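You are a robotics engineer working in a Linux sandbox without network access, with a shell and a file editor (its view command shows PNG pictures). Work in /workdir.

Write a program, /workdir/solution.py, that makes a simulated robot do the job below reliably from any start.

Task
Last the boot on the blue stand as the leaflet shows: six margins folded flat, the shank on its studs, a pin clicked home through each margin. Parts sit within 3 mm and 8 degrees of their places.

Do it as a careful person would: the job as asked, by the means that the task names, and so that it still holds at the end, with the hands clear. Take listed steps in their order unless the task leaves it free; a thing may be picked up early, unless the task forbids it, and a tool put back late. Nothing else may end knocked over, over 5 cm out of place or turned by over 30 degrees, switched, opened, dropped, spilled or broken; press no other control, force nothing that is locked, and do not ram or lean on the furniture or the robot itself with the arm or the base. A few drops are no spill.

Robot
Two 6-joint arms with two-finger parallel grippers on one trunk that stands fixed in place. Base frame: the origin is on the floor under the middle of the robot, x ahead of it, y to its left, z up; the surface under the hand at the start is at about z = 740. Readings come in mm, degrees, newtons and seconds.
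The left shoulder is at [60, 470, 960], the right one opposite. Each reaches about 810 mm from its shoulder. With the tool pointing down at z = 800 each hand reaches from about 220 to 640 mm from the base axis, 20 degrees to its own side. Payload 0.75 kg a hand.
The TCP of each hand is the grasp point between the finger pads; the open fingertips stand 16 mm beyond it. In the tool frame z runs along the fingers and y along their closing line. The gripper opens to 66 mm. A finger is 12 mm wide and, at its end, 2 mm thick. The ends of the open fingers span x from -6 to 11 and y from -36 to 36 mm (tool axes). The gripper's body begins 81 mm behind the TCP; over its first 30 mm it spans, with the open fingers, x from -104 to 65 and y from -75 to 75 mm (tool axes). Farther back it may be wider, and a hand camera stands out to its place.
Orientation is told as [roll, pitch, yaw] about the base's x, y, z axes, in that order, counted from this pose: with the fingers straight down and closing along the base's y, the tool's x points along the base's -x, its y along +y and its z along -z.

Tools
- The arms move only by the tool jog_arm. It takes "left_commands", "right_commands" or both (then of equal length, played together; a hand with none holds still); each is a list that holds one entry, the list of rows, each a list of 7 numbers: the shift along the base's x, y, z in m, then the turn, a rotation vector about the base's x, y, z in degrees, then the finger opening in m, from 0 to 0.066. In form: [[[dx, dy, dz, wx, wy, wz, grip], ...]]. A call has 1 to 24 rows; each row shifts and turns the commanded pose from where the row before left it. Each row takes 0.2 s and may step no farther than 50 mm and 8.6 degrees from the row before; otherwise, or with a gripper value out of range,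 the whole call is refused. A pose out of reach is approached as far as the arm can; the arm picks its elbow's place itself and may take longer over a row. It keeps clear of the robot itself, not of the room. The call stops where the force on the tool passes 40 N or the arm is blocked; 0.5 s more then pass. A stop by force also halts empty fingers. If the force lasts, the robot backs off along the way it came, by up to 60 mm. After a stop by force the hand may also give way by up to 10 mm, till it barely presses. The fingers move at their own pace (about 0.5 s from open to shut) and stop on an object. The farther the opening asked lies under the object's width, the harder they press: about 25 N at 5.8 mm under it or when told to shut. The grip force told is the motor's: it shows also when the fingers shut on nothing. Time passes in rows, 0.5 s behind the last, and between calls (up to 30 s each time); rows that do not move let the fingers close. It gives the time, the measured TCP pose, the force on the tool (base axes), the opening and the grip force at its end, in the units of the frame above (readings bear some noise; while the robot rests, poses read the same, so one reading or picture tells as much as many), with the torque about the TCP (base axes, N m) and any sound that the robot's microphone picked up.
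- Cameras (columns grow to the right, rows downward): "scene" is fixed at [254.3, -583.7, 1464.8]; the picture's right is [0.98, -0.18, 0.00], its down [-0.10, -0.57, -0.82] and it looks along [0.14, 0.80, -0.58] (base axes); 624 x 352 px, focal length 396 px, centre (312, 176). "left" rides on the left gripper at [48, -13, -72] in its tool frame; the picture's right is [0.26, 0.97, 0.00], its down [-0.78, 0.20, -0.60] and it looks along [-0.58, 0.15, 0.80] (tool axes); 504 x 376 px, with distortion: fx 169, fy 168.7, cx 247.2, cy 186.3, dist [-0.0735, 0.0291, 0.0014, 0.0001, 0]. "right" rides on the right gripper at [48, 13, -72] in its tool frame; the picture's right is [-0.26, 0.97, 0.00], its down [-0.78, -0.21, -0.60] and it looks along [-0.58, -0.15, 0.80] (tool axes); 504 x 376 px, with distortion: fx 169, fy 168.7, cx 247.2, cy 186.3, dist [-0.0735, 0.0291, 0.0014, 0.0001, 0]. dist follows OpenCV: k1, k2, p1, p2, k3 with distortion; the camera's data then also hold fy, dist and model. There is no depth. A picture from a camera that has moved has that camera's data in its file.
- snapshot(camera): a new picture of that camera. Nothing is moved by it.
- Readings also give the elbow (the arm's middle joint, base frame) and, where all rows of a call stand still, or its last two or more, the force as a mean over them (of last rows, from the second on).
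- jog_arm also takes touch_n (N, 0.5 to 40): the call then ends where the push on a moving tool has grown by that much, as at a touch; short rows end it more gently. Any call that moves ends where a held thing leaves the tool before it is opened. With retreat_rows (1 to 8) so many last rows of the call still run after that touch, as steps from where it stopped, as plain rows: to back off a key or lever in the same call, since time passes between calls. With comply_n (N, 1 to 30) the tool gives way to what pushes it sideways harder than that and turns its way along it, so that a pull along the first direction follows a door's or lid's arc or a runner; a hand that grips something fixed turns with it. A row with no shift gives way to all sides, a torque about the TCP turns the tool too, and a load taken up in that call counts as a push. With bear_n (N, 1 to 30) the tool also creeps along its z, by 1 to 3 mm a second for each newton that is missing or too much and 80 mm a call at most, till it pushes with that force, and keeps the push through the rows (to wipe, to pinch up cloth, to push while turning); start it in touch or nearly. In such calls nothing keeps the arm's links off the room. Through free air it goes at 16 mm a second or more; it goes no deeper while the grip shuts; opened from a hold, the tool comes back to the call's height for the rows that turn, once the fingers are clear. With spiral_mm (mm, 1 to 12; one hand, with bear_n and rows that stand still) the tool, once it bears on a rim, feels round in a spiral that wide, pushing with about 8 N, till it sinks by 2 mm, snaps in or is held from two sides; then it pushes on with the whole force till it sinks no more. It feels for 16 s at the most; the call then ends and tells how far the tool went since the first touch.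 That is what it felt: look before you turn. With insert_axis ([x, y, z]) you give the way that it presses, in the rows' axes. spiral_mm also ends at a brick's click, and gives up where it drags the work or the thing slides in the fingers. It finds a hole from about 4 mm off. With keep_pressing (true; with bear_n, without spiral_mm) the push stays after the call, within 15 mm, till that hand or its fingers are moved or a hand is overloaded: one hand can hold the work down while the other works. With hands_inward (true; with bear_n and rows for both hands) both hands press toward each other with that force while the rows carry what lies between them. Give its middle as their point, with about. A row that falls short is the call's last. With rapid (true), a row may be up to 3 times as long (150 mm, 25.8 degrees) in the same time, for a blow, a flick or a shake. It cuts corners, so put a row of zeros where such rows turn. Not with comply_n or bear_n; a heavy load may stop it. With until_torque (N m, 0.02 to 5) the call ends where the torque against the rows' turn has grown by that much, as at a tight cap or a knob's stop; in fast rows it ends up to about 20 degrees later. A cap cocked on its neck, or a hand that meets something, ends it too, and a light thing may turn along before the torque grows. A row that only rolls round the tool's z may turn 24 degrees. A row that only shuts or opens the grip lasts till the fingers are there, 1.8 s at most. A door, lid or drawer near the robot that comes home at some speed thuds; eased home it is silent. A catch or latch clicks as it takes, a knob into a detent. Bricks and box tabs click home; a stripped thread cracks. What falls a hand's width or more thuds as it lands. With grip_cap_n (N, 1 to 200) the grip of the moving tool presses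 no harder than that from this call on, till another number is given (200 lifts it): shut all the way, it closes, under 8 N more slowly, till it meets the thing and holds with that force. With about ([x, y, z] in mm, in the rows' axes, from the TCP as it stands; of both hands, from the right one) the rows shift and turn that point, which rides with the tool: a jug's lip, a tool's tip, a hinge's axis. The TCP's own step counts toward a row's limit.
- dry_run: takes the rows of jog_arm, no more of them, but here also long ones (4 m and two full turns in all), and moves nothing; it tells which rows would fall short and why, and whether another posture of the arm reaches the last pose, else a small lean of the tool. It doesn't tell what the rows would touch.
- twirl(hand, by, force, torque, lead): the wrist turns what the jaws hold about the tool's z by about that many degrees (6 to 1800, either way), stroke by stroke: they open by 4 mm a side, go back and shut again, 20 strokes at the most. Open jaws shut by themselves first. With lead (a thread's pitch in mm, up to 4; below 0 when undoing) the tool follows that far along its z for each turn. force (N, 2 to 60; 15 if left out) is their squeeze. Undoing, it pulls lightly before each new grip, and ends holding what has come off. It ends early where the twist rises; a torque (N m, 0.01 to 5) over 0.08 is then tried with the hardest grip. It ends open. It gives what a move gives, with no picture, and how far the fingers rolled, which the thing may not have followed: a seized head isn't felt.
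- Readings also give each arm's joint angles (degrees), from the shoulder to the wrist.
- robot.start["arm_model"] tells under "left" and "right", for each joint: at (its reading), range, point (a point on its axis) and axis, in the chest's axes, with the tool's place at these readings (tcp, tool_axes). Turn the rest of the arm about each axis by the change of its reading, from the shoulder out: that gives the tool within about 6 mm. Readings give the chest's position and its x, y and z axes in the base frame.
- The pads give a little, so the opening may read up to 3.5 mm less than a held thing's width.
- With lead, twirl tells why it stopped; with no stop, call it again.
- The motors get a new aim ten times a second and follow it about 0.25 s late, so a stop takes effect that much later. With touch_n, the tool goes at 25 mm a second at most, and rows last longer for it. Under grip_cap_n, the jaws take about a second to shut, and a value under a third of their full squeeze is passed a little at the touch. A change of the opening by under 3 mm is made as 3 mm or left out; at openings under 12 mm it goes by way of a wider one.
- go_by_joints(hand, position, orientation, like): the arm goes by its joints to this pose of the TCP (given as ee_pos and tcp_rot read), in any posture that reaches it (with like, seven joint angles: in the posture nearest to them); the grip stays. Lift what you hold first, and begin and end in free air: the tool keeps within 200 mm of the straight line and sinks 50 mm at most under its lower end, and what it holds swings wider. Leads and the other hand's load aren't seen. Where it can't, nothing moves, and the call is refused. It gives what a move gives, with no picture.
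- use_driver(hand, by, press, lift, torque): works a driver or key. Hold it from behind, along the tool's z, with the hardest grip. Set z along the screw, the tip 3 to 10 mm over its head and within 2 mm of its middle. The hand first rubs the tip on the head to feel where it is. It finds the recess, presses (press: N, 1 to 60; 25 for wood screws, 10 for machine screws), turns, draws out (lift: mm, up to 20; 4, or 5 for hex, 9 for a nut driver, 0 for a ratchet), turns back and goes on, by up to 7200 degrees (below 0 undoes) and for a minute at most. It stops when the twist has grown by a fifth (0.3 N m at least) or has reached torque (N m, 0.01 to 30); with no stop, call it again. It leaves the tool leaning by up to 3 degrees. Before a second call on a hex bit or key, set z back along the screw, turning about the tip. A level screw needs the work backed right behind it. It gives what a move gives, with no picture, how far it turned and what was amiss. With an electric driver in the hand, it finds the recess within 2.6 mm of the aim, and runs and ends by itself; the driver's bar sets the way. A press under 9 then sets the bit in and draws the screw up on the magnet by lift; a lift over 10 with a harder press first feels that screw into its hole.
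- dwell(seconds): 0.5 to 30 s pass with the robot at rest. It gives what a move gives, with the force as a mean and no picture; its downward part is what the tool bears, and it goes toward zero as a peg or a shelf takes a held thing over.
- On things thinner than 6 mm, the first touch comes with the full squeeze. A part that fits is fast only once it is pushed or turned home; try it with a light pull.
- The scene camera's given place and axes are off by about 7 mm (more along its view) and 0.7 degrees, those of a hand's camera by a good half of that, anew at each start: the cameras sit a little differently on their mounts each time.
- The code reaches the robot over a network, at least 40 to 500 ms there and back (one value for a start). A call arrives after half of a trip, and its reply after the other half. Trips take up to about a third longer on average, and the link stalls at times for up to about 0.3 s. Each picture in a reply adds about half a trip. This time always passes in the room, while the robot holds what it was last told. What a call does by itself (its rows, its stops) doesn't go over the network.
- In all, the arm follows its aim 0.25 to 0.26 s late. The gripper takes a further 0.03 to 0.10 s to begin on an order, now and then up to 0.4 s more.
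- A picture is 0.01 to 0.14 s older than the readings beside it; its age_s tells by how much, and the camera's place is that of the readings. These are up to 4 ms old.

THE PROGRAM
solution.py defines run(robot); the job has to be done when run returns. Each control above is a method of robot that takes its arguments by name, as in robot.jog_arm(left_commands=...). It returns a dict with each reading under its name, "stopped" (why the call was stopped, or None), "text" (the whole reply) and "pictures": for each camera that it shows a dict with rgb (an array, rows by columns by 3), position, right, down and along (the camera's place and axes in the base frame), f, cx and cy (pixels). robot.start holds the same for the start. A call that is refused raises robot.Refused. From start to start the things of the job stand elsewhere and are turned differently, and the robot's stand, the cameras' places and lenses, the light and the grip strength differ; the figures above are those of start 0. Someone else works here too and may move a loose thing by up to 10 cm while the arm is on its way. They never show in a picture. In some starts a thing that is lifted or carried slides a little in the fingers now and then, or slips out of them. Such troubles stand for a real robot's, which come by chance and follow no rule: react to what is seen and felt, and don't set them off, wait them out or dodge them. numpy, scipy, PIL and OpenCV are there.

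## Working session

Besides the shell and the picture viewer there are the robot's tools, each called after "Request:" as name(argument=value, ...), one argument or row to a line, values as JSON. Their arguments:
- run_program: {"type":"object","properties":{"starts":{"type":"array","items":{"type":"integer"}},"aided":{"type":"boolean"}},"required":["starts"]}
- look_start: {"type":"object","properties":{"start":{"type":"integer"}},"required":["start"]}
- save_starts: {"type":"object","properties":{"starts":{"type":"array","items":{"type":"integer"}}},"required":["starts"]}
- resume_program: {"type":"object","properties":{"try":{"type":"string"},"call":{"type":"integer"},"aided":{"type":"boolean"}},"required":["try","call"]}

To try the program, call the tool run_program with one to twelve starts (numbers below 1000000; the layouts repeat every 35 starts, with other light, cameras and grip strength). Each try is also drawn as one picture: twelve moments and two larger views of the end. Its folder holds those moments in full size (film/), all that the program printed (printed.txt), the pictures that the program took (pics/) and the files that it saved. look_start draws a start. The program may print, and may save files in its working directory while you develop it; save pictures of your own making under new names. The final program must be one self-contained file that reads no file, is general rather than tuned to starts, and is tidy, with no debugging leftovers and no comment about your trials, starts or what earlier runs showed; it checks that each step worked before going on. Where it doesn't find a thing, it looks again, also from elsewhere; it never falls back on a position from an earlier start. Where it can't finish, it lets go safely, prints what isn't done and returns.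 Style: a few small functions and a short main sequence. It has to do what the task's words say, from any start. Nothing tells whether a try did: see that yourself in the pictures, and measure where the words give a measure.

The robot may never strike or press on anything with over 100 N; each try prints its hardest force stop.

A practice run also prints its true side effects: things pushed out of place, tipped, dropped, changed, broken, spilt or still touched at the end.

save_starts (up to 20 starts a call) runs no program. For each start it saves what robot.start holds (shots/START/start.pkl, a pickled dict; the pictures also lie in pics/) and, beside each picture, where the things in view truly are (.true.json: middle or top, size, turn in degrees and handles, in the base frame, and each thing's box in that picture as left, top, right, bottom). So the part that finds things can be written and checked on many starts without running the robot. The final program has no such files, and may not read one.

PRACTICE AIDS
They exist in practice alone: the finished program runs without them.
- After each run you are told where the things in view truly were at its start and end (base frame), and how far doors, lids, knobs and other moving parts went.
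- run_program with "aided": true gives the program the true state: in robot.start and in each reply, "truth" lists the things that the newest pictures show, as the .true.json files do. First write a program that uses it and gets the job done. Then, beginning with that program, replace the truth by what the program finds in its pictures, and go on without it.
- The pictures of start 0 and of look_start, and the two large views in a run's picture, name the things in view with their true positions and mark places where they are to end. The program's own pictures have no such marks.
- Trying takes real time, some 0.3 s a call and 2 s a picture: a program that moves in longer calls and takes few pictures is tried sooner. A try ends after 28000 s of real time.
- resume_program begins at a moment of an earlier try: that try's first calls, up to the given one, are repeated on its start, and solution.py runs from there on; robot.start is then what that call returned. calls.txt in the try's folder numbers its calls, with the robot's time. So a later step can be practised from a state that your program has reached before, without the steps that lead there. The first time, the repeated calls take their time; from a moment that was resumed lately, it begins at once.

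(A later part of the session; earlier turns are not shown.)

View /workdir/runs/041_start1034/film.png

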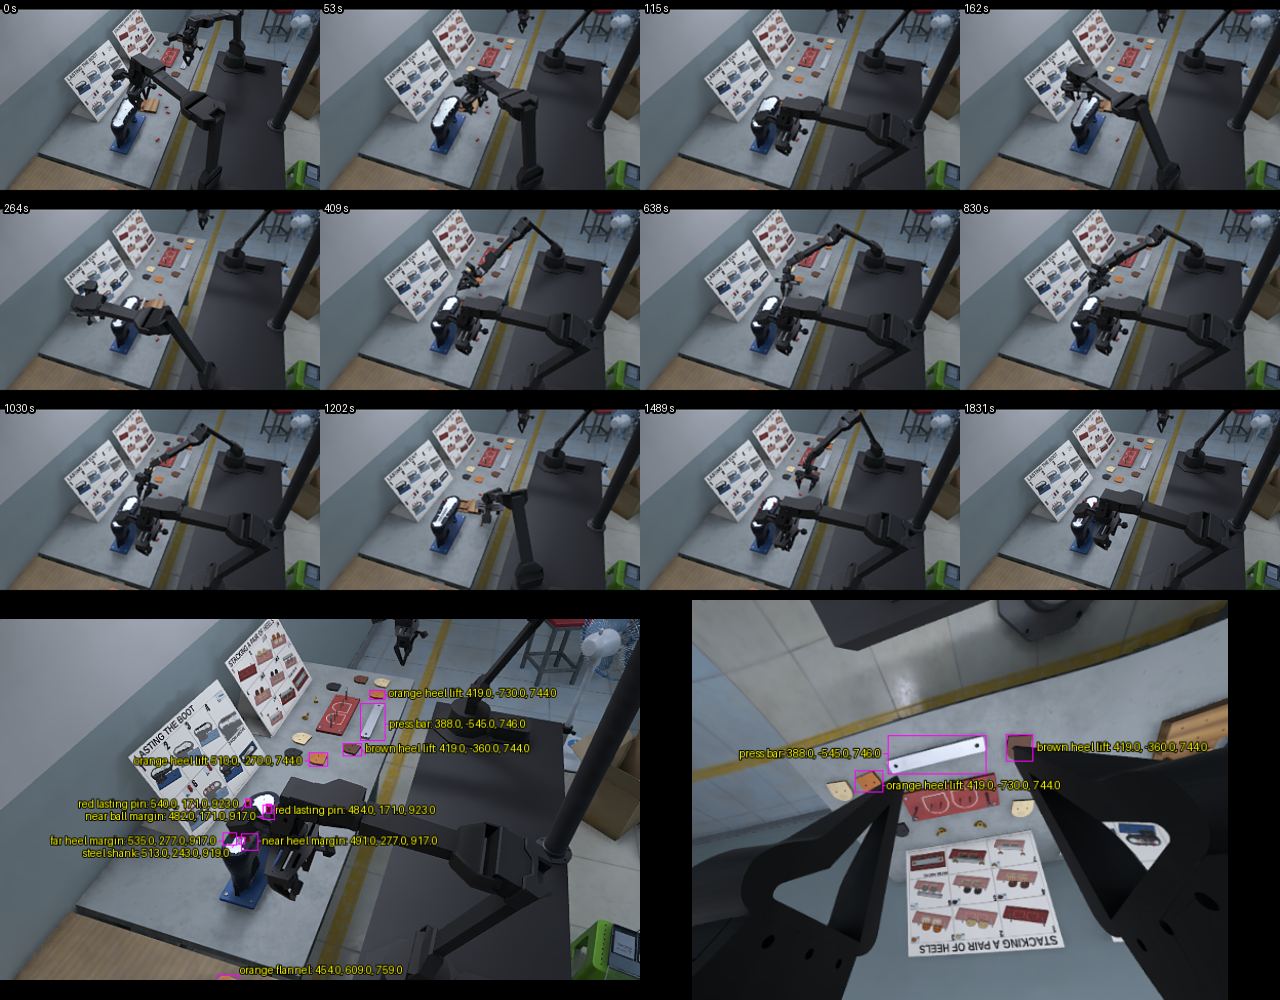

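```bash
cd /workdir && sed -n 420,860p solution.py
```

```text
        load = distance((chain(arm.shoulder, q)[0] * arm.held)(arm.kind.ends)).min() - 3 if arm.held else np.inf
        return min((distance(middles) - radii).min(), load)
    least = min(5, gap(arm.q) - 3, gap(goal) - 3)

    def risk(path):
        gaps = np.array([gap(q) for q in path])
        overhang = sum(room.overhang(chain(arm.shoulder, q)[0].at) for q in path) if arm.held else 0
        return np.inf if gaps.min() < least else ((np.maximum(0, 30 - gaps) / 5) ** 2).sum() + overhang / 10
    queue, done = [(0, 0, False, (0, 0))], set()
    while queue:
        guess, cost, checked, way = heappop(queue)
        if way[-1] in done or cost == np.inf:
            continue
        if not checked:
            more = risk(steps(stops[way[-2]], stops[way[-1]]))
            heappush(queue, (guess + more, cost + more, True, way))
        elif way[-1] == 1:
            path = [q for i, j in zip(way[1:], way[2:]) for q in steps(stops[i], stops[j])]
            before = path[-2] if len(path) > 1 else arm.q
            return path[:-1] + [before + (goal - before) * part for part in (0.55, 0.87, 1)]
        else:
            done.add(way[-1])
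            for k in set(range(len(stops))) - done:
                further = cost + len(steps(stops[way[-1]], stops[k])) + 3
                heappush(queue, (further + len(steps(stops[k], goal)), further, False, way + (k,)))
    raise Trouble('the %s arm finds no clear way' % arm.side)


def drive(arm, room, tool):
    goal = arm.joints(tool)
    for _ in range(4):
        arm.follow(route(arm, room, goal), hold=1)
        if not arm.stopped and norm(arm.tool.at - tool.at) < 15:
            return
    raise Trouble('the %s arm is held up on its way' % arm.side)


def park(arm, room):
    home = Pose(arm.shoulder + [230, 0, 90], attitude(0, 0))
    if norm(arm.tool.at - home.at) > 40:
        drive(arm, room, home)


def travel(arm, room, tool):
    """Take the tool to a pose through free air, with the other arm out of the way."""
    park(room.other(arm), room)
    drive(arm, room, tool)


# ---------------------------------------------------------------- seeing

SIGHT = np.array([-0.26, 0, 0.966])      # the middle of the camera's free view past the fingers, tool frame
# The insole's holes (near toe to heel, far toe to heel), the tack in its toe and its studs, told like the boot's boxes.
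DOTS = np.array([[-29.1, -52.8, 0], [-23.8, 0.2, 0], [-19.7, 52.7, 0], [27.4, -52.9, 0], [24.1, 0.1, 0],
                 [20.5, 52.6, 0], [0.6, -91.4, -1], [0.23, -14.4, 3], [0.45, 52.6, 3]])


class View:
    """A hand camera's picture, scaled so that the table is a middle grey. Its place follows the arm's calibration."""

    def __init__(self, arm, picture):
        self.arm, self.raw, rgb = arm, arm.raw.copy(), np.asarray(picture['rgb'], np.float32)
        arm.greys.append(np.median(rgb[:len(rgb) // 2], (0, 1)))
        self.rgb = np.float32(rgb * 115 / np.median(arm.greys, 0).clip(1))
        self.lens = np.array([[picture['f'], 0, picture['cx'] - 0.5],
                              [0, picture.get('fy', picture['f']), picture['cy'] - 0.5], [0, 0, 1]])
        self.dist = np.array(picture.get('dist', np.zeros(5)), float)

    def camera(self, error=None):
        error, mount = self.arm.error if error is None else error, self.arm.mount
        tool = chain(SHOULDER[self.arm.side] + error[12:], self.raw + error[:6])[0]
        return tool * Pose(mount.at + error[6:9], mount.axes @ turn(error[9:12]))

    def rays(self, pixels):
        """Directions in the camera's frame, scaled to a depth of 1."""
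        seen = (np.reshape(pixels, (-1, 2)) - self.lens[:2, 2]) / np.diag(self.lens)[:2]
        flat = seen
        for _ in range(12):
            flat = flat + seen - self.distorted(flat)
        return np.c_[flat, np.ones(len(flat))]

    def distorted(self, flat):
        k1, k2, p1, p2, k3 = self.dist
        x, y = flat[..., 0], flat[..., 1]
        r = np.minimum(x * x + y * y, 4.5)
        gain = 1 + r * (k1 + r * (k2 + r * k3))
        return np.stack([x * gain + 2 * p1 * x * y + p2 * (r + 2 * x * x),
                         y * gain + p1 * (r + 2 * y * y) + 2 * p2 * x * y], -1)

    def flat(self, points):
        local = self.camera().inverse()(points)
        return local[..., :2] / np.maximum(local[..., 2:], 1e-3)

    def pixels(self, points):
        return self.distorted(self.flat(points)) * np.diag(self.lens)[:2] + self.lens[:2, 2]

    def colours(self, points):
        """The picture's colours at these places (rows by columns by 3); black outside it."""
        pixels = self.pixels(points).clip(-9, 9999).astype(np.float32)
        return cv2.remap(self.rgb, pixels[..., 0], pixels[..., 1], cv2.INTER_LINEAR)

    def on_level(self, rays, height):
        camera = self.camera()
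        rays = rays @ camera.axes.T
        return camera.at + rays * ((height - camera.at[2]) / np.minimum(rays[:, 2:], -1e-3))


def level_grid(middle, half, cell):
    """Places on a level rectangle, rows along x."""
    x, y = (np.arange(-h, h + cell, cell) for h in half)
    return middle + np.stack(np.meshgrid(x, y, [0.], indexing='ij'), -1)[:, :, 0]


def dark_dots(view):
    """Rays to the small dark dots on white ground."""
    grey = view.rgb.mean(2)
    ground = cv2.morphologyEx(grey, cv2.MORPH_CLOSE, cv2.getStructuringElement(cv2.MORPH_ELLIPSE, (9, 9)))
    darkest = (grey == cv2.erode(grey, np.ones((5, 5)))) & (grey < 0.86 * ground) & (ground > 120)
    found = []
    for row, column in np.argwhere(darkest[7:-7, 7:-7]):
        patch = grey[row:row + 15, column:column + 15]
        shade = 0.4 * patch[7, 7] + 0.6 * ground[row + 7, column + 7] - patch
        labels, _ = ndimage.label(shade > 0, np.ones((3, 3)))
        dot = labels == labels[7, 7]
        if dot.sum() == dot[1:-1, 1:-1].sum():
            found.append(np.add(ndimage.center_of_mass(shade * dot), [row, column])[::-1])
    return view.rays(found)


Blob = namedtuple('Blob', 'view ray size outline')


def redness(colours):
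    red, green, blue = np.moveaxis(colours, -1, 0)
    return np.minimum(red - green, red - 2 * green + blue)


def red_blobs(view):
    """The whole red patches: the ray to the middle, the solid angle and the outline at a depth of 1."""
    chroma = redness(view.rgb)
    labels, _ = ndimage.label(ndimage.binary_dilation(cv2.blur(chroma / (view.rgb[..., 0] + 20), (2, 2)) > 0.3))
    found = []
    for k, box in enumerate(ndimage.find_objects(labels), 1):
        if any(s.start < 2 or s.stop > n - 2 or s.stop - s.start > 130 for s, n in zip(box, labels.shape)):
            continue
        box = tuple(slice(s.start - 2, s.stop + 2) for s in box)
        patch = chroma[box] * ndimage.binary_dilation(labels[box] == k)
        cover = patch / np.maximum(cv2.dilate(patch, np.ones((5, 5))), 0.3 * patch.max() + 1)
        mask = cv2.resize(cover, None, fx=6, fy=6, interpolation=cv2.INTER_LINEAR) > 0.5
        contours = cv2.findContours(mask.astype(np.uint8), cv2.RETR_EXTERNAL, cv2.CHAIN_APPROX_SIMPLE)[0]
        if mask.sum() < 36 * 5:
            continue
        hull = cv2.convexHull(max(contours, key=cv2.contourArea))[:, 0]
        outline = view.rays((hull + 0.5) / 6 - 0.5 + [box[1].start, box[0].start])[:, :2]
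        m = cv2.moments((outline * 100).astype(np.float32))
        if m['m00'] > 0:
            ray = np.array([m['m10'] / m['m00'] / 100, m['m01'] / m['m00'] / 100, 1])
            found.append(Blob(view, ray, m['m00'] / 1e4 / norm(ray) ** 3, outline))
    return found


def pin_sized(blob, point):
    return 70 < blob.size * norm(point - blob.view.camera().at) ** 2 < 380


def triangulate(views):
    """The places of the pins that two or more of these pictures agree on, the surest first."""
    blobs = [blob for view in views for blob in red_blobs(view)]
    eyes = np.array([blob.view.camera().at for blob in blobs])
    rays = np.array([unit(blob.view.camera().axes @ blob.ray) for blob in blobs])

    def meeting(ids):
        across = np.eye(3) - rays[ids, :, None] * rays[ids, None]
        return np.linalg.solve(across.sum(0) + 1e-9 * np.eye(3), np.einsum('nij,nj->i', across, eyes[ids]))

    def witnesses(point):
        miss = norm(np.cross(point - eyes, rays)) / (3 + 0.012 * norm(point - eyes))
        return [(k, miss[k]) for k in np.flatnonzero(miss < 1) if pin_sized(blobs[k], point)]
    options = []
    for i, j in combinations(range(len(blobs)), 2):
        if blobs[i].view is not blobs[j].view and rays[i] @ rays[j] < 0.99:
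            point = meeting([i, j])
            if -8 < point[2] - TABLE < 40 or 0 < point[2] - SOLE < 25:
                seen = witnesses(point)
                options.append((sum(1.5 - miss for _, miss in seen) - abs(point[2] - TABLE - 6) / 400, [k for k, _ in seen]))
    pins, used = [], set()
    for _, ids in sorted(options, reverse=True):
        if len({blobs[k].view for k in ids}) >= 2 and not used & set(ids):
            used |= set(ids)
            point = meeting(ids)
            if all(norm(point - other) > 14 for other in pins):
                pins.append(point)
    return pins


def viewpoint(arm, room, target, far, prefer, margin=20.):
    """The cost and the pose of a clear place for the tool that shows the target from about that far."""
    distance, best = room.obstacles(but=target), (np.inf, None)
    for heading, tilt, farther in product(range(-180, 180, 20), range(-30, 61, 10), (1, 1.4, 2)):
        tool = placed(arm.mount.at + far * farther * SIGHT, target, attitude(heading, tilt))
        cost = prefer(tool) + 8 * (farther - 1)
        if cost < best[0]:
            line = np.linspace(target, tool(arm.mount.at), 16)[3:]
            cost += strain(arm, tool, distance, 66, margin) + 3 * np.maximum(0, 1 - distance(line) / 12).sum()
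            best = min(best, (cost, tool), key=lambda option: option[0])
    return best


def look(arm, room, target, far, prefer, margin=20.):
    _, tool = cheapest([viewpoint(arm, room, target, far, prefer, margin)], 'the %s camera gets no view' % arm.side)
    arm.opening = 66.
    travel(arm, room, tool)
    return arm.snap()


def held_like(heading, tilt):
    return lambda tool: (norm(rotvec(tool.axes @ attitude(heading, tilt).T)) / 14) ** 2


def from_above(target, earlier):
    """Prefer steep views that differ from the earlier ones."""
    sights = np.array([unit(target - view.camera().at) for view in earlier]).reshape(-1, 3)

    def prefer(tool):
        sight = tool.axes @ SIGHT
        return 12 * (1 + sight[2]) + 25 * (np.maximum(0, 0.7 - norm(sights - sight)) ** 2).sum()
    return prefer


# ---------------------------------------------------------------- calibration

def pair_up(seen, mean, cov):
    """The likeliest pairs of seen and expected points, whose errors hang together by `cov`, and their log odds."""
    marks = np.arange(len(mean))

    def odds(mean, cov):
        own = cov.reshape(len(mean), 2, -1, 2)[marks, :, marks]
        miss = seen[:, None] - mean
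        return -np.einsum('smi,mij,smj->sm', miss, np.linalg.inv(own), miss) / 2 - np.log(150 * np.sqrt(np.linalg.det(own)))

    def grown(i, j, mean, cov):
        total, pairs, gains = 0, [], odds(mean, cov)
        while not pairs or gains[i, j] > -2:
            total, pairs, own = total + gains[i, j], pairs + [(i, j)], slice(2 * j, 2 * j + 2)
            pull = cov[:, own] @ np.linalg.inv(cov[own, own])
            mean, cov = mean + (pull @ (seen[i] - mean[j])).reshape(-1, 2), cov - 0.9999 * pull @ cov[own]
            gains = odds(mean, cov)
            gains[[i for i, _ in pairs]] = gains[:, [j for _, j in pairs]] = -np.inf
            i, j = np.unravel_index(gains.argmax(), gains.shape)
        return total, pairs
    return max((grown(i, j, mean, cov) for i, j in np.argwhere(odds(mean, cov) > -8)), default=(0, []))


class Calibration:
    """Fits the arms' errors, the boot's pose and the pins' places to all that the cameras saw of them."""
    SPREAD = [2.5, 1.5, 1.5, 2.5, 2.5, 2.5, 5, 5, 6, 0.5, 0.5, 0.5, 4, 4, 3]

    def __init__(self, room):
        self.room, self.sightings = room, []
        self.guess = self.x = np.r_[np.zeros(30), room.boot.at[:2], bearing(room.boot.axes[:, 0])]
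        self.spread = np.r_[self.SPREAD, self.SPREAD, 20, 20, 5]
        self.cov = np.diag(self.spread ** 2)

    def add_pins(self, pins):
        for x, y, _ in pins:
            self.guess, self.x = np.r_[self.guess, x, y, TABLE + 6.2], np.r_[self.x, x, y, TABLE + 6.2]
            self.spread = np.r_[self.spread, 8, 8, 1]
            self.cov = linalg.block_diag(self.cov, np.diag([9, 9, 9]))

    def expected(self, x, view, ids):
        """Where marks lie from a camera, and how vague their directions are. The insole's dots count first, then the pins."""
        marks = np.vstack([Pose(np.r_[x[30:32], SOLE], rz(x[32]))(DOTS), x[33:].reshape(-1, 3)])
        local = view.camera(x[:15] if view.arm is self.room.left else x[15:30]).inverse()(marks[ids])
        return unit(local), 0.0012 + np.where(ids < 7, 0.05, 0.3) / norm(local)

    def misses(self, x):
        out = []
        for view, rays, ids in self.sightings:
            expected, vague = self.expected(x, view, ids)
            out += list(((expected - rays) / vague[:, None]).ravel())
        return np.r_[(x - self.guess) / self.spread, out / (1 + np.square(out) / 4) ** 0.25]

    def sight(self, view, rays, ids, least):
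        """Find these marks among a picture's rays and fit anew, if the log odds reach `least`. Gives how many were found."""
        expected, vague = self.expected(self.x, view, ids)
        slopes = optimize.approx_fprime(self.x, lambda x: self.expected(x, view, ids)[0][:, :2].ravel(), 1e-3)
        cov = 2 * slopes @ self.cov @ slopes.T + np.diag(np.repeat(vague + 0.003, 2) ** 2)
        odds, pairs = pair_up(unit(rays)[:, :2], expected[:, :2] + 9 * (expected[:, 2:] < 0), cov)
        if odds < least:
            return 0
        self.sightings.append((view, unit(rays)[[i for i, _ in pairs]], ids[[j for _, j in pairs]]))
        fit = optimize.least_squares(self.misses, self.x, x_scale=self.spread, max_nfev=14, ftol=1e-3)
        room, self.x, self.cov = self.room, fit.x, np.linalg.inv(fit.jac.T @ fit.jac)
        room.left.error, room.right.error = fit.x[:30].reshape(2, 15)
        room.boot, room.pins = Pose(np.r_[fit.x[30:32], SOLE], rz(fit.x[32])), list(fit.x[33:].reshape(-1, 3))
        return len(pairs)

    def sight_dots(self, view):
        return self.sight(view, dark_dots(view), np.arange(len(DOTS)), 8)

    def sight_pins(self, view):
        rays = [blob.ray for blob in red_blobs(view) if pin_sized(blob, view.on_level(blob.ray[None], TABLE + 8)[0])]
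        return self.sight(view, np.reshape(rays, (-1, 3)), len(DOTS) + np.arange(len(self.x) // 3 - 11), 2)


def find_boot(room):
    """Set the boot's rough pose from a picture of its white insole in the dark upper."""
    cells = level_grid(ORIGIN, (60, 150), 3.)
    for at, heading in (([420, 220, 1100], 0), ([400, 80, 1080], -25), ([470, 330, 1090], -10)):
        travel(room.left, room, Pose(np.array(at, float), attitude(heading, 15)))
        grid = level_grid(np.array([470, at[1] - 30, SOLE]), (190, 360), 3.)
        grey, best = room.left.snap().colours(grid).mean(2), (0,)
        for yaw in range(-24, 25, 6):
            x, y, _ = np.moveaxis(cells @ rz(yaw), 2, 0)
            oval = (np.abs(x) / (29 - 0.05 * y)) ** 3 + (np.abs(y + 8) / 107) ** 3
            pattern = np.where(oval < 1, 1., np.where(oval < 3, -1., -0.2)).astype(np.float32)
            _, score, _, (column, row) = cv2.minMaxLoc(cv2.matchTemplate(grey, pattern, cv2.TM_CCOEFF_NORMED))
            best = max(best, (score, yaw, row, column))
        if best[0] > 0.5:
            room.boot = Pose(grid[best[2], best[3]] - cells[0, 0], rz(best[1]))
            return
    raise Trouble('the boot is not to be seen')


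def calibrate_on_boot(room):
    """Find the boot and calibrate the left arm on its insole. Begins anew if the first pictures disagree."""
    holds = [(-50, 10), (0, 0), (-100, 20), (-140, -10), (-70, 40), (-20, -20), (50, -10), (40, 30), (10, 40),
             (-30, 30), (-90, 0), (20, 15), (-40, -10), (-110, 30)]
    for first in range(3):
        room.left.error, room.boot, good = np.zeros(15), None, 0
        find_boot(room)
        calibration = Calibration(room)
        for count, hold in enumerate(holds[first:] + holds[:first]):
            far, margin = (165, 35) if good < 4 else (140, 12)
            good += calibration.sight_dots(look(room.left, room, room.boot([0, -10, 0]), far, held_like(*hold), margin)) > 0
            if good == 10 or count - good > 3:
                break
        if good > 7:
            return calibration
    raise Trouble('the holes in the insole are not to be seen')


def calibrate(room):
    """Calibrate the left arm on the boot, then both arms on the pins. Gives wide pictures of the table."""
    calibration = calibrate_on_boot(room)
    views = list(overviews(room.left, room))
    calibration.add_pins(loose_pins(room, views))
    if len(calibration.x) < 42:
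        raise Trouble('too few pins are to be seen')
    for view in views:
        calibration.sight_pins(view)
    count = 0
    for view in overviews(room.right, room):
        count += calibration.sight_pins(view)
        views.append(view)
    near = sorted(room.pins, key=lambda pin: norm(pin - [330, -200, TABLE]))[:2]
    for pin, hold in zip(near * 3, ((90, 20), (130, -10), (40, 40), (20, -20), (-30, 25), (-50, -10))):
        count += calibration.sight_pins(look(room.right, room, pin, 130 if count > 8 else 200, held_like(*hold), 25))
    if count < 12:
        raise Trouble('the right camera finds too few pins to calibrate on')
    return views


# ---------------------------------------------------------------- finding the parts

# Places on the table, told from the boot, with the hand's heading and tilt for a wide look at them.
OVERVIEWS = {'left': [(100, -90, -80, 20), (-120, 80, -40, 0), (-120, -60, -10, 0), (-130, -200, -70, 0), (20, -300, -40, 20),
                      (-60, -370, -10, 20)],
             'right': [(-110, -380, 10, 0), (40, -340, 40, 15), (-100, -220, 70, 10), (90, -200, 70, 30)]}
RIMS = np.array([[x, 5.7 * np.cos(a * RAD), 5.7 * np.sin(a * RAD)] for x in (-9.6, 9.6) for a in range(0, 360, 15)])
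SPOKES = np.array([rz(a)[:2, 0] for a in range(0, 360, 20)]).T
SQUARE = np.array([rz(a)[:2, 0] / np.abs(rz(a)[:2, 0]).max() for a in range(0, 360, 6)])


def overviews(arm, room):
    swing = np.sin(np.array([1.3, 2.2, 4.1]) * room.rounds)
    for x, y, heading, tilt in OVERVIEWS[arm.side]:
        target = room.boot([x + 30 * swing[0], y + 50 * swing[1], TABLE - SOLE])
        yield look(arm, room, target, 290, held_like(heading + 25 * swing[2], tilt), 35)


def loose_pins(room, views):
    """The places of the pins that are in no hole of the boot, the surest first."""
    def loose(at):
        x, y, _ = room.boot.inverse()(at)
        return -240 < x < 240 and -560 < y < 260 and all(norm(at - room.boot(DOTS[k] + 13 * UP)) > 10 for k in room.pinned)
    return [at for at in triangulate(views) if loose(at)][:6 - len(room.pinned)]


def blob_at(view, point, within):
    """The red patch nearest to the line of sight to a pin, in a list of one or none."""
    camera = view.camera()

    def miss(blob):
        return norm(np.cross(point - camera.at, unit(camera.axes @ blob.ray)))
    return sorted((blob for blob in red_blobs(view) if miss(blob) < within and pin_sized(blob, point)), key=miss)[:1]


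def outline_miss(blob, pin):
    """How a patch differs from the outline of this pin's head: by a shift at a depth of 1, and in shape, in pixels."""
    miss = (blob.outline @ SPOKES).max(0) - (blob.view.flat(pin(RIMS)) @ SPOKES).max(0)
    shift = SPOKES @ miss * 2 / len(miss)
    return shift, (miss - shift @ SPOKES - 0.9 * miss.mean()) * blob.view.lens[0, 0]


def in_tray(pin):
    """Whether a pin lies in the block's tray, whose wall hides its lower side and leaves the fingers little room."""
    return -1 < pin.at[2] - TRAY < 6 and abs(pin.axes[2, 0]) < 0.3


def fit_pin(blobs, at):
    """The pose of the pin's head that fits these patches best, and how many pixels it misses their shape by."""
    def pose(x):
        return Pose(x[:3], rz(x[3]) @ ry(x[4]))

    def misses(x):
        shifts, shapes = zip(*(outline_miss(blob, pose(x)) for blob in blobs))
        return np.r_[np.ravel(shapes), np.ravel(shifts) * 250, (x[:3] - at) / 20, np.sin(2 * x[4] * RAD) * 2]
    fits = [optimize.least_squares(misses, np.r_[at, start], loss='soft_l1', f_scale=0.5, x_scale=[1, 1, 1, 5, 5], ftol=1e-4,
                                   max_nfev=30) for start in ((0, 0), (45, 0), (90, 0), (135, 0), (0, 85))]
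    fit = min(fits, key=lambda fit: fit.cost)
    pin = pose(fit.x)
    if in_tray(pin):
        pin = pose(np.r_[fit.x[:2], TRAY, fit.x[3], 0])
    elif abs(pin.axes[2, 0]) < 0.15:
        pin = pose(np.r_[fit.x[:4], 0])
    return pin, np.abs(fit.fun[:len(blobs) * SPOKES.shape[1]]).mean()


def shaft(view, pin):
    """How plainly a thin bright or dark line stands out from the head along its first axis."""
    sight = unit(pin.at - view.camera().at)
    away = pin.axes[:, 0] @ sight
    hidden = 11.5 + 6 * max(away, 0) / np.sqrt(1.001 - away ** 2)
    if hidden > 17 or away < -0.75:
        return 0.
    line = pin(np.outer(np.linspace(hidden, 19, 8), [1, 0, 0]))
    strip = view.colours(line + np.arange(-4, 4.1, 0.5)[:, None, None] * unit(np.cross(pin.axes[:, 0], sight)))
    shade = np.log(strip.mean((1, 2)) + 20)
    steps_up = np.array([shade[5:-5] - shade[:-10], shade[5:-5] - shade[10:]])
    return max(0., steps_up.min(0).max(), (-steps_up).min(0).max())
```

```bash
cd /workdir && sed -n 860,1290p solution.py
```

```text
    return max(0., steps_up.min(0).max(), (-steps_up).min(0).max())


def spot_pin(view, pin, axes):
    """The pin's pose as this one picture corrects it, along the first two of these axes."""
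    plane = Pose(pin.at, axes)
    eye, rims = plane.inverse()(view.camera().at), (plane.inverse() * pin)(RIMS)
    shadow = (rims + (rims - eye) * rims[:, 2:] / (eye[2] - rims[:, 2:]))[:, 1::-1]
    pattern = cv2.fillConvexPoly(np.zeros((241, 241), np.float32), cv2.convexHull(np.int32(4 * shadow + 120.5)), 1)
    pattern -= cv2.blur(pattern, (21, 21))
    colours = view.colours(plane(level_grid(ORIGIN, (38, 38), 0.25)))
    red = (redness(colours) / (colours[..., 0] + 20)).clip(0, 0.6)
    _, score, _, (column, row) = cv2.minMaxLoc(cv2.matchTemplate(red, pattern, cv2.TM_CCORR))
    if score < 0.03 * np.abs(pattern).sum() or min(row, column, 64 - row, 64 - column) < 2:
        raise Trouble('the pin is not where it was')
    return Pose(plane([row / 4 - 8, column / 4 - 8, 0]), pin.axes)


def block_outline(grow):
    """Points round the block's foot and round its top."""
    x, y = (SQUARE * [52 + grow, 75 + grow] + [0, -45]).T
    return np.vstack([np.c_[x, y, np.full(len(x), -22)], np.c_[x, y, np.where(y < -48, -2, -16)]])


def woodiness(colours):
    return (-np.diff(colours).max(-1) / (colours[..., 0] + 20) / 0.15).clip(0, 1)


def spot_block(room, views, guess):
    """Note the block's pose as these pictures correct a guess, if they show enough of its outline."""
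    seen = guess
    for step in (6, 2, 0.7):
        poses = [seen * Pose(step * np.array([x, y, 0]), rz(0.6 * step * spin))
                 for x, y, spin in product(range(-4, 5), repeat=3)]
        inner, outer = (np.array([pose(outline) for pose in poses]) for outline in map(block_outline, (-step - 1, step + 1)))
        scores = np.mean([woodiness(view.colours(inner)) - woodiness(view.colours(outer)) for view in views], (0, 2))
        seen = poses[scores.argmax()]
    room.block = seen if scores.max() > 0.18 else room.block or guess


def nearer_arm(room, at):
    """The arm that gets the easier close look at a place; the left one if there is little in it."""
    return min(room.arms, key=lambda arm: viewpoint(arm, room, at, 115, from_above(at, []), 15)[0] + 2 * (arm is room.right))


def locate_pin(room, at):
    """Look at a pin from near till its pose is plain, and which end is its point."""
    arm, views, blobs = nearer_arm(room, at), [], []
    for _ in range(5):
        views.append(look(arm, room, at, 115, from_above(at, views), 15))
        blobs += blob_at(views[-1], at, 12)
        if len(views) - len(blobs) > 1:
            break
        if len(blobs) > 1:
            pin, miss = fit_pin(blobs, at)
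            ways = [pin, pin * Pose(ORIGIN, rz(180))]
            ahead, behind = (sum(shaft(blob.view, way) for blob in blobs) + 0.2 * (way.axes[2, 0] < -0.8) for way in ways)
            if miss < 1 and abs(ahead - behind) > 0.12 / (len(blobs) - 1) + 0.3 * min(ahead, behind):
                if room.block:
                    spot_block(room, views, room.block)
                return ways[int(behind > ahead)]
    raise Trouble('a pin is not plain to see')


def edge_field(views, plane, half, cell):
    """The edges that these pictures show on a plane (strength by cos and sin of twice their angle), and the tint."""
    grid, total, weights = plane(level_grid(ORIGIN, half, cell)), 0, 1e-12
    for view in views:
        image = np.sqrt(view.colours(grid))
        slope = ((cv2.Sobel(image, -1, 0, 1) + 1j * cv2.Sobel(image, -1, 1, 0)) ** 2).sum(2) / (8 * cell) ** 2
        edge = slope / (np.abs(slope) + 0.25 * np.sqrt(np.abs(slope)) + 1e-9)
        lit = cv2.blur(image.max(2), (int(20 / cell) | 1,) * 2).clip(0, 10)
        weight = (lit ** 6 / norm(grid - view.camera().at) ** 3)[..., None]
        total = total + weight * np.dstack([edge.real, edge.imag, np.ptp(image, axis=2) / (image.max(2) + 1)])
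        weights = weights + weight
    return np.float32(total / (weights + 0.002))


def shank_score(field, cell):
    """How plainly a shank shows at each cell of an edge field, lying along its rows' direction."""
    def mean(layer, x, y, length, width):
        blurred = cv2.blur(layer, (int(width / cell) | 1, int(length / cell) | 1))
        return cv2.warpAffine(blurred, np.float32([[1, 0, -y / cell], [0, 1, -x / cell]]), blurred.shape[::-1])
    crosswise, tint = field
    sides = [-mean(crosswise, x, y, 40, 0) for x in (-22, 22) for y in (-6.5, 6.5)]
    caps = [mean(crosswise, x, 0, 0, 7) for x in (-47.6, 47.6)]
    holes = [mean(crosswise, x, 0, 0, 2) for x in (-35.6, -31.4, 31.4, 35.6)]
    beyond = [-mean(crosswise, x, y, 8, 0) for x in (-55, 55) for y in (-6.5, 6.5)]
    score = np.mean(sides, 0) + np.min(sides, 0) + np.mean(caps, 0) + np.mean(holes, 0) - np.mean(beyond, 0).clip(0)
    return score * (1 - 3 * mean(tint, 0, 0, 84, 8)).clip(0)


def best_shank(views, plane, reach, cell, rises=(0,), spins=(0,)):
    """The score and the pose of the likeliest shank within reach of a plane's middle, at these heights and turns."""
    half, options = cell * np.ceil((norm(np.array(reach)) + 64) / cell), []
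    places = level_grid(ORIGIN, (half, half), cell)
    for rise in rises:
        field = edge_field(views, plane.moved(rise * UP), (half, half), cell)
        for spin in spins:
            spun = places @ rz(spin).T
            turned = cv2.remap(field, *np.float32((spun[..., 1::-1] + half) / cell).transpose(2, 0, 1), cv2.INTER_LINEAR)
            score = shank_score((turned[..., :2] @ np.float32(rz(2 * spin)[:2, 0]), turned[..., 2]), cell)
            score *= (np.abs(spun[..., :2]) <= reach).all(2)
            options.append((score.max(), plane.moved(rise * UP) * Pose(spun.reshape(-1, 3)[score.argmax()], rz(spin))))
    return max(options, key=lambda option: option[0])


def spot_shank(view, shank, axes):
    """The shank's pose as this one picture corrects it. In the fingers it may show too faintly for that."""
    score, seen = best_shank([view], Pose(shank.at, axes), (9, 4), 0.5)
    if score < 0.6 and not view.arm.held:
        raise Trouble('the shank is not where it was')
    return seen if score > 1.2 else shank


def locate_shank(room, shank):
    """Look at the shank from near, for its exact pose."""
    arm, views = nearer_arm(room, shank.at), []
    for _ in range(2):
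        views.append(look(arm, room, shank.at, 125, from_above(shank.at, views), 15))
    _, shank = best_shank(views, shank, (15, 15), 1., range(-4, 5, 2), range(-12, 13, 2))
    score, shank = best_shank(views, shank, (3, 3), 0.5, range(-2, 3), np.arange(-2, 2.1, 0.5))
    if score < 1.1:
        raise Trouble('the shank is not plain to see')
    return shank


def boot_views(room):
    for heading, tilt in ((-80, 5), (-10, 10), (-45, 35)):
        yield look(room.left, room, room.boot([0, 5, 0]), 140, held_like(heading, tilt), 15)


def survey(room, views):
    """Note where the loose pins lie, and the shank unless it is seated: on its rails, the table or the sole.
    On the sole it has to show more plainly, since the margins' edges look like it."""
    room.pins = loose_pins(room, views)
    if not room.seated:
        places = [([0, -130, RAILS - SOLE], (200, 330)), ([0, -130, TABLE + 2 - SOLE], (200, 360)), ([0, 0, 5], (30, 70))]
        found = [best_shank(views, Pose(room.boot(at), np.eye(3)), reach, 2., spins=range(-177, 0, 6)) for at, reach in places]
        score, room.shank = max(found, key=lambda option: option[0] - 0.15 * (option[1].at[2] > SOLE))
        if score > 0.65 and abs(room.shank.at[2] - RAILS) < 1:
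            spot_block(room, views, room.shank)
    if room.block:
        spot_block(room, views, room.block)


def look_round(room):
    """Survey the table anew, from other places than the last time."""
    survey(room, [*boot_views(room), *overviews(room.left, room), *overviews(room.right, room)])


# ---------------------------------------------------------------- handling the parts

# rest: how high its middle lies over what bears it; bite: how far the fingertips reach below that; width: the least
# opening of a sound grip; ends: its outermost points; grips: the hand's headings against it and its tilts; ready: the
# grips to set it with.
Kind = namedtuple('Kind', 'name rest bite width ends grips ready grip_cost locate spot berths')
SEAT = np.array([0.35, 19.1, 2.])        # the shank's middle on its studs, told like the boot's boxes
HOVER = 30 * UP                          # where the hand pauses over a grip
HOME = 13.                               # the height of a pin head's middle over the insole once it has clicked


def lean(held):
    """The angle from the tool's x to a held part's axis, towards the tool's z."""
    return bearing(held.axes[::2, 0])


def level_tilt(held):
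    """The hand's tilt at which a held part is level."""
    return (80 - lean(held)) % 180 - 80


def pin_berths(room, held):
    """The tool poses that have the held pin home in the next hole."""
    home = room.boot(DOTS[next_hole(room)] + HOME * UP)
    if not 28 < lean(held) < 66:
        return []
    return [placed(held.at, home, attitude(heading, 90 - lean(held))) for heading in range(-90, 91, 15)]


def shank_berths(room, held):
    """The tool poses that have the held shank on its studs; none if the fingertips would meet the insole first."""
    yaw = bearing(room.boot.axes @ (DOTS[8] - DOTS[7]))
    tools = [placed(held.at, room.boot(SEAT), attitude(yaw + half, level_tilt(held))) for half in (0, 180)]
    return [tool for tool in tools if tool(corner(tool))[2] > SOLE - 2.5]


def next_hole(room):
    return next(k for k in (3, 4, 5, 0, 1, 2) if k not in room.pinned)


def pin_grip_cost(pin, slant, tilt):
    return (((tilt - 12) / 45) ** 2 + min(12 * slant ** 2, 4) + 6 * (slant > 0.5) + 5 * (0.8 < slant < 0.95)
            + in_tray(pin) * (12 * (slant < 0.8) + (max(0, abs(tilt) - 25) / 3) ** 2))


def shank_grip_cost(shank, slant, tilt):
    """Off its rails, slanted fingers ride up over the shank's thin edge."""
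    return ((tilt - 12) / 12) ** 2 + (25 if abs(shank.at[2] - RAILS) < 6 else 200) * slant ** 2


PIN = Kind('pin', 6., 5., 9., np.array([[-10, 0, 0], [22, 0, 0]]),
           list(product((0, 12, 25, 45, 65, 80, 100, 115, 135, 155, 168), (0, 180), range(-35, 56, 10))), [(180, -35)],
           pin_grip_cost, lambda room, pin: locate_pin(room, pin.at), spot_pin, pin_berths)
SHANK = Kind('shank', 2., 3.5, 9.5, np.array([[-48, 0, 0], [48, 0, 0]]),
             list(product((0, 15, 30, 150, 165), (0, 180), range(-10, 41, 5))), [(0, 15), (180, 15)],
             shank_grip_cost, locate_shank, spot_shank, shank_berths)


def upright(part):
    return abs(part.axes[2, 0]) > 0.8


def grip_pose(kind, part, skew, tilt):
    """The tool pose for a grip at this angle to a part: by its sides or, at about a right angle, by its ends.
    The fingertips reach well past a pin that stands."""
    depth = (kind.bite + 2 * upright(part) - TIP_EDGE[0] * abs(np.sin(tilt * RAD))) / np.cos(tilt * RAD)
    endwise = abs(np.sin(skew * RAD) * part.axes[:2, 0] @ part.axes[:2, 0]) > 0.8
    axes = attitude(bearing(part.axes[:, 0]) + skew, tilt)
    return placed(TIP - depth * UP, part(kind.ends.mean(0) * endwise) + 4 * upright(part) * axes[:, 2] * [1, 1, 0], axes)


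def gape(tool, part):
    """How far the fingers open for a grip."""
    return np.clip(10 + 38 * abs(part.axes[:, 0] @ tool.axes[:, 1]), 26, 44)


def in_hand(tool, part):
    """A part's pose in the tool frame once the pads have centred and squared it, unless they hold it by its ends."""
    local = tool.inverse() * part
    return local if abs(local.axes[1, 0]) > 0.9 else Pose(local.at * [1, 0, 1], ry(-bearing(local.axes[::2, 0])))


def easiest_berth(room, kind, held):
    distance = room.obstacles()
    return min(((strain(room.left, tool.moved(7 * UP), distance, 20), tool) for tool in kind.berths(room, held)),
               key=lambda option: option[0], default=(np.inf, None))


def grip_options(room, kind, part):
    """Cost, arm, tool pose, and whether the part can be set from that grip without being laid down again."""
    distance, clear = room.obstacles(but=part.at), (1 + max(0, TABLE + kind.rest - part.at[2])) * UP
    grips = product(range(0, 180, 15), (0, 180), (-35, 35, 45, 55)) if upright(part) else kind.grips
    for (skew, half, tilt), arm in product(grips, room.arms):
        tool = grip_pose(kind, part, skew + half, tilt)
        opening = gape(tool, part)
        cost = strain(arm, tool.moved(clear), distance, opening) / 2
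        if cost < np.inf:
            closing = np.linspace(opening, 20 if opening > 40 else 12, 4)[1:]
            cost += max(strain(arm, tool.moved(clear), distance, width) for width in closing) / 2
            cost += strain(arm, tool.moved(HOVER), distance, opening) / 2
            cost += kind.grip_cost(part, abs(part.axes[:, 0] @ tool.axes[:, 1]), tilt)
            cost += sum(6 for bad in room.mishaps if norm(bad.at - tool.at) < 20 and norm(rotvec(bad.axes @ tool.axes.T)) < 18)
            cost += 2 - 2 * unit(tool.axes[:2, 2]) @ unit((part.at - arm.shoulder)[:2]) if upright(part) else 0
            held = in_hand(tool, part)
            yield cost + 8 + (max(0, -35 - level_tilt(held), level_tilt(held) - 55) / 4) ** 2, arm, tool, False
            if arm is room.left and opening < 28:
                yield cost + easiest_berth(room, kind, held)[0] / 2, arm, tool, True


def check_hold(arm):
    if arm.width < arm.kind.width:
        raise Trouble('the %s has slipped' % arm.kind.name)


def look_at_hold(arm):
    """Make sure that the part is still in the fingers, and see how far along it has slid."""
    check_hold(arm)
    part = arm.tool * arm.held
    slide = part.inverse()(arm.kind.spot(arm.snap(), part, part.axes).at)[0]
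    arm.held = arm.held.moved(slide * arm.held.axes[:, 0])


def leverage(room, spot, pin):
    """The share of a push at this spot that keeps the block from tipping when the pin is pulled."""
    held, pulled = (np.r_[at[:2] + [52, 120], [52, 30] - at[:2]] for at in room.block.inverse()([spot, pin]))
    return (held / pulled.clip(1)).min()


def hold_block(arm, room, pin):
    """Press the block down with the shut fingers, near a pin and clear of the other hand."""
    distance, spots = room.obstacles(arm=room.other(arm)), room.block(level_grid(np.array([0, -86, 2]), (42, 28), 7.))
    tools = [placed(TIP, at, attitude(*hold)) for at in spots.reshape(-1, 3)
             if norm(at - pin) > 20 and leverage(room, at, pin) > 0.45
             for hold in product(range(-100, 101, 20), range(15, 66, 10))]
    _, tool = cheapest(((strain(arm, tool, distance, 0) + strain(arm, tool.moved(HOVER), distance, 0)
                         + 6 / leverage(room, tool(TIP), pin) ** 2, tool) for tool in tools),
                       'the %s hand does not reach the block' % arm.side)
    arm.opening = 0.
    drive(arm, room, tool.moved(HOVER))
    arm.glide(tool.moved(3 * UP))
    if abs(arm.touch(corner(tool)) - RAILS) > 6:
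        raise Trouble('the block is not where it was')
    arm.press(-27 * UP, corner(tool))


def pull_out(arm, room, pin):
    """Grip a pin that stands in the held-down block and pull steadily; let go if it stays or the block tips.
    Gives its new pose."""
    helper = room.other(arm)
    hold_block(helper, room, pin.at)
    arm.grip(0)
    held, level = arm.tool.inverse() * pin, helper.tool(TIP)[2]
    for force in np.linspace(10, 24, 24):
        arm.press(force * UP, held.at)
        helper.send([], hold=20)
        arm.send([], hold=1)
        tipped, risen = helper.tool(TIP)[2] > level + 4, arm.tool(held.at)[2] > pin.at[2] + 16
        if tipped or risen:
            break
    if tipped or not risen:
        arm.touch(held.at, 4.)
        let_go(arm)
    helper.rise(15)
    return arm.tool * held


def take(arm, room, kind, part, tool):
    """Pick a part up after a last look at it; off the rails the fingertips feel for its height. False for a poor grip."""
    room.mishaps.append(tool)
    arm.opening = gape(tool, part)
    travel(arm, room, tool.moved(HOVER))
    seen = kind.spot(arm.snap(), part, tool.axes if upright(part) else rz(bearing(part.axes[:, 0])))
    tool, tip = tool.moved(seen.at - part.at), corner(tool)
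    arm.glide(tool.moved(10 * UP))
    arm.settle(tool.moved(10 * UP))
    arm.glide(tool.moved(UP), step=3, touching=True)
    if abs(seen.at[2] - RAILS) > 6 and abs(seen.axes[2, 0]) < 0.1:
        seen = Pose(np.r_[seen.at[:2], arm.touch(tip) + kind.rest], seen.axes)
        arm.press(-2 * UP, tip, ahead=0.)
    else:
        arm.settle(tool, within=0.6)
    if room.block and upright(seen) and RAILS < seen.at[2] < RAILS + 30 and seen.axes[2, 0] < 0:
        seen = pull_out(arm, room, seen)
    elif arm.tool(tip)[2] < max(tool(tip)[2], TABLE) + 3.5:
        arm.grip(0)
    if arm.opening or arm.width < kind.width:
        arm.grip(gape(tool, part))
        arm.glide(arm.tool.moved(HOVER), step=8)
        return False
    arm.kind, arm.held = kind, in_hand(arm.tool, seen)
    room.pins = [pin for pin in room.pins if norm(pin - part.at) > 14]
    arm.glide(arm.tool.moved(HOVER), step=8)
    check_hold(arm)
    room.mishaps.pop()
    return True


def let_go(arm, play=15):
    arm.relax()
    arm.grip(arm.width + play)
    arm.held = None
    arm.glide(arm.tool.moved(HOVER), step=8)


def laying_options(arm, room):
    """Cost and tool pose for laying the held part on a free spot, best a roomy one, where the left hand gets a good grip."""
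    distance, kind, held = room.obstacles(), arm.kind, arm.held
    around = level_grid(kind.ends.mean(0), (kind.ends[1, 0] - kind.ends.mean(0)[0] + 26, 28), 14.).reshape(-1, 3)
    for x, y, heading, share in product(range(-150, 51, 33), range(-410, 81, 35), range(-180, 180, 20), (1, 0.75)):
        spot = room.boot([x, y, TABLE - SOLE + kind.rest])
        tool = placed(held.at, spot, attitude(heading, np.clip(level_tilt(held), -38, 58)))
        tool = tool.moved(max(0, TABLE - tool(corner(tool))[2]) * UP)
        part = Pose(spot, rz(bearing(tool.axes @ held.axes[:, 0])))
        within_reach = max(stretch(arm, tool), stretch(room.left, tool) - 130) < 590
        if within_reach and distance(part(around * share)).min() > kind.rest - 0.1:
            onward = min(strain(room.left, grip_pose(kind, part, *grip).moved(UP), distance, 26) for grip in kind.ready)
            aside = max(room.overhang(end) for end in part(around)) / 10 + ((y + 150) / 200) ** 2 + 60 * (1 - share)
            yield min(onward, 200) + aside + strain(arm, tool.moved(2 * UP), distance, 26), tool


def lay_down(arm, room):
    """Lay the held part on the table. Gives its pose there."""
    _, tool = cheapest(laying_options(arm, room), 'there is no free spot on the table')
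    travel(arm, room, tool.moved(HOVER))
    arm.glide(tool.moved(3 * UP))
    arm.touch(TIP, 4.)
    at = arm.tool * arm.held
    part = Pose(np.r_[at.at[:2], TABLE + arm.kind.rest], rz(bearing(at.axes[:, 0])))
    let_go(arm)
    if arm.kind is PIN:
        room.pins.append(part.at)
    return part


def fetch(room, kind, part):
    """Get a part into the left hand so that it can be set, by way of the table if need be."""
    for _ in range(5):
        _, arm, tool, ready = cheapest(grip_options(room, kind, part), 'no hand gets a grip on the %s' % kind.name)
        if take(arm, room, kind, part, tool):
            if ready and arm.width < 15 and easiest_berth(room, kind, arm.held)[0] < np.inf:
                return
            part = lay_down(arm, room)
        part = kind.locate(room, part)
    raise Trouble('the left hand gets no good grip on the %s' % kind.name)


# ---------------------------------------------------------------- raking in pins that lie out of reach

REACH = 685.      # how far from its shoulder, seen from above, the right hand grips a pin with ease


def beyond_reach(room, at):
    return norm((at - room.right.shoulder)[:2]) - REACH


def far_pins(room):
    """The pins on the table behind the boot that lie at the end of the right hand's reach, or beyond it."""
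    return [pin for pin in room.pins if pin[0] > room.boot.at[0] + 55 and pin[2] < TRAY and beyond_reach(room, pin) > -25]


def shift_block(room, way):
    """Push the block this far along itself: nearer by the wall of its tray, or back by its near side."""
    arm, distance, block = room.right, room.obstacles(), room.block
    options, wall = [], (-36, -8) if way < 0 else (-132, -13)
    for x, aside, tilt in product(range(-15, 16, 5), range(-60, 1, 10), range(15, 46, 5)):
        tool = placed(TIP, block([x, *wall]), attitude(bearing(-block.axes[:, 0]) + aside, tilt))
        options.append((strain(arm, tool, distance, 0) + (x / 5) ** 2 + (aside / 20) ** 2, tool))
    _, tool = cheapest(options, 'the right hand does not reach the block')
    arm.opening = 0.
    travel(arm, room, tool.moved(HOVER))
    arm.glide(tool.moved(10 * UP))
    arm.settle(tool.moved(10 * UP))
    for gone in (0, way + 6 * np.sign(way), way - 2 * np.sign(way)):
        arm.glide(tool.moved(gone * block.axes[:, 1]), step=3, touching=True)
    room.block = block.moved(way * block.axes[:, 1])
    arm.rise()


def take_rake(room):
    """Grip the shank by one end, so aslant that it will hang from the outstretched hand. Gives the pose of that grip."""
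```

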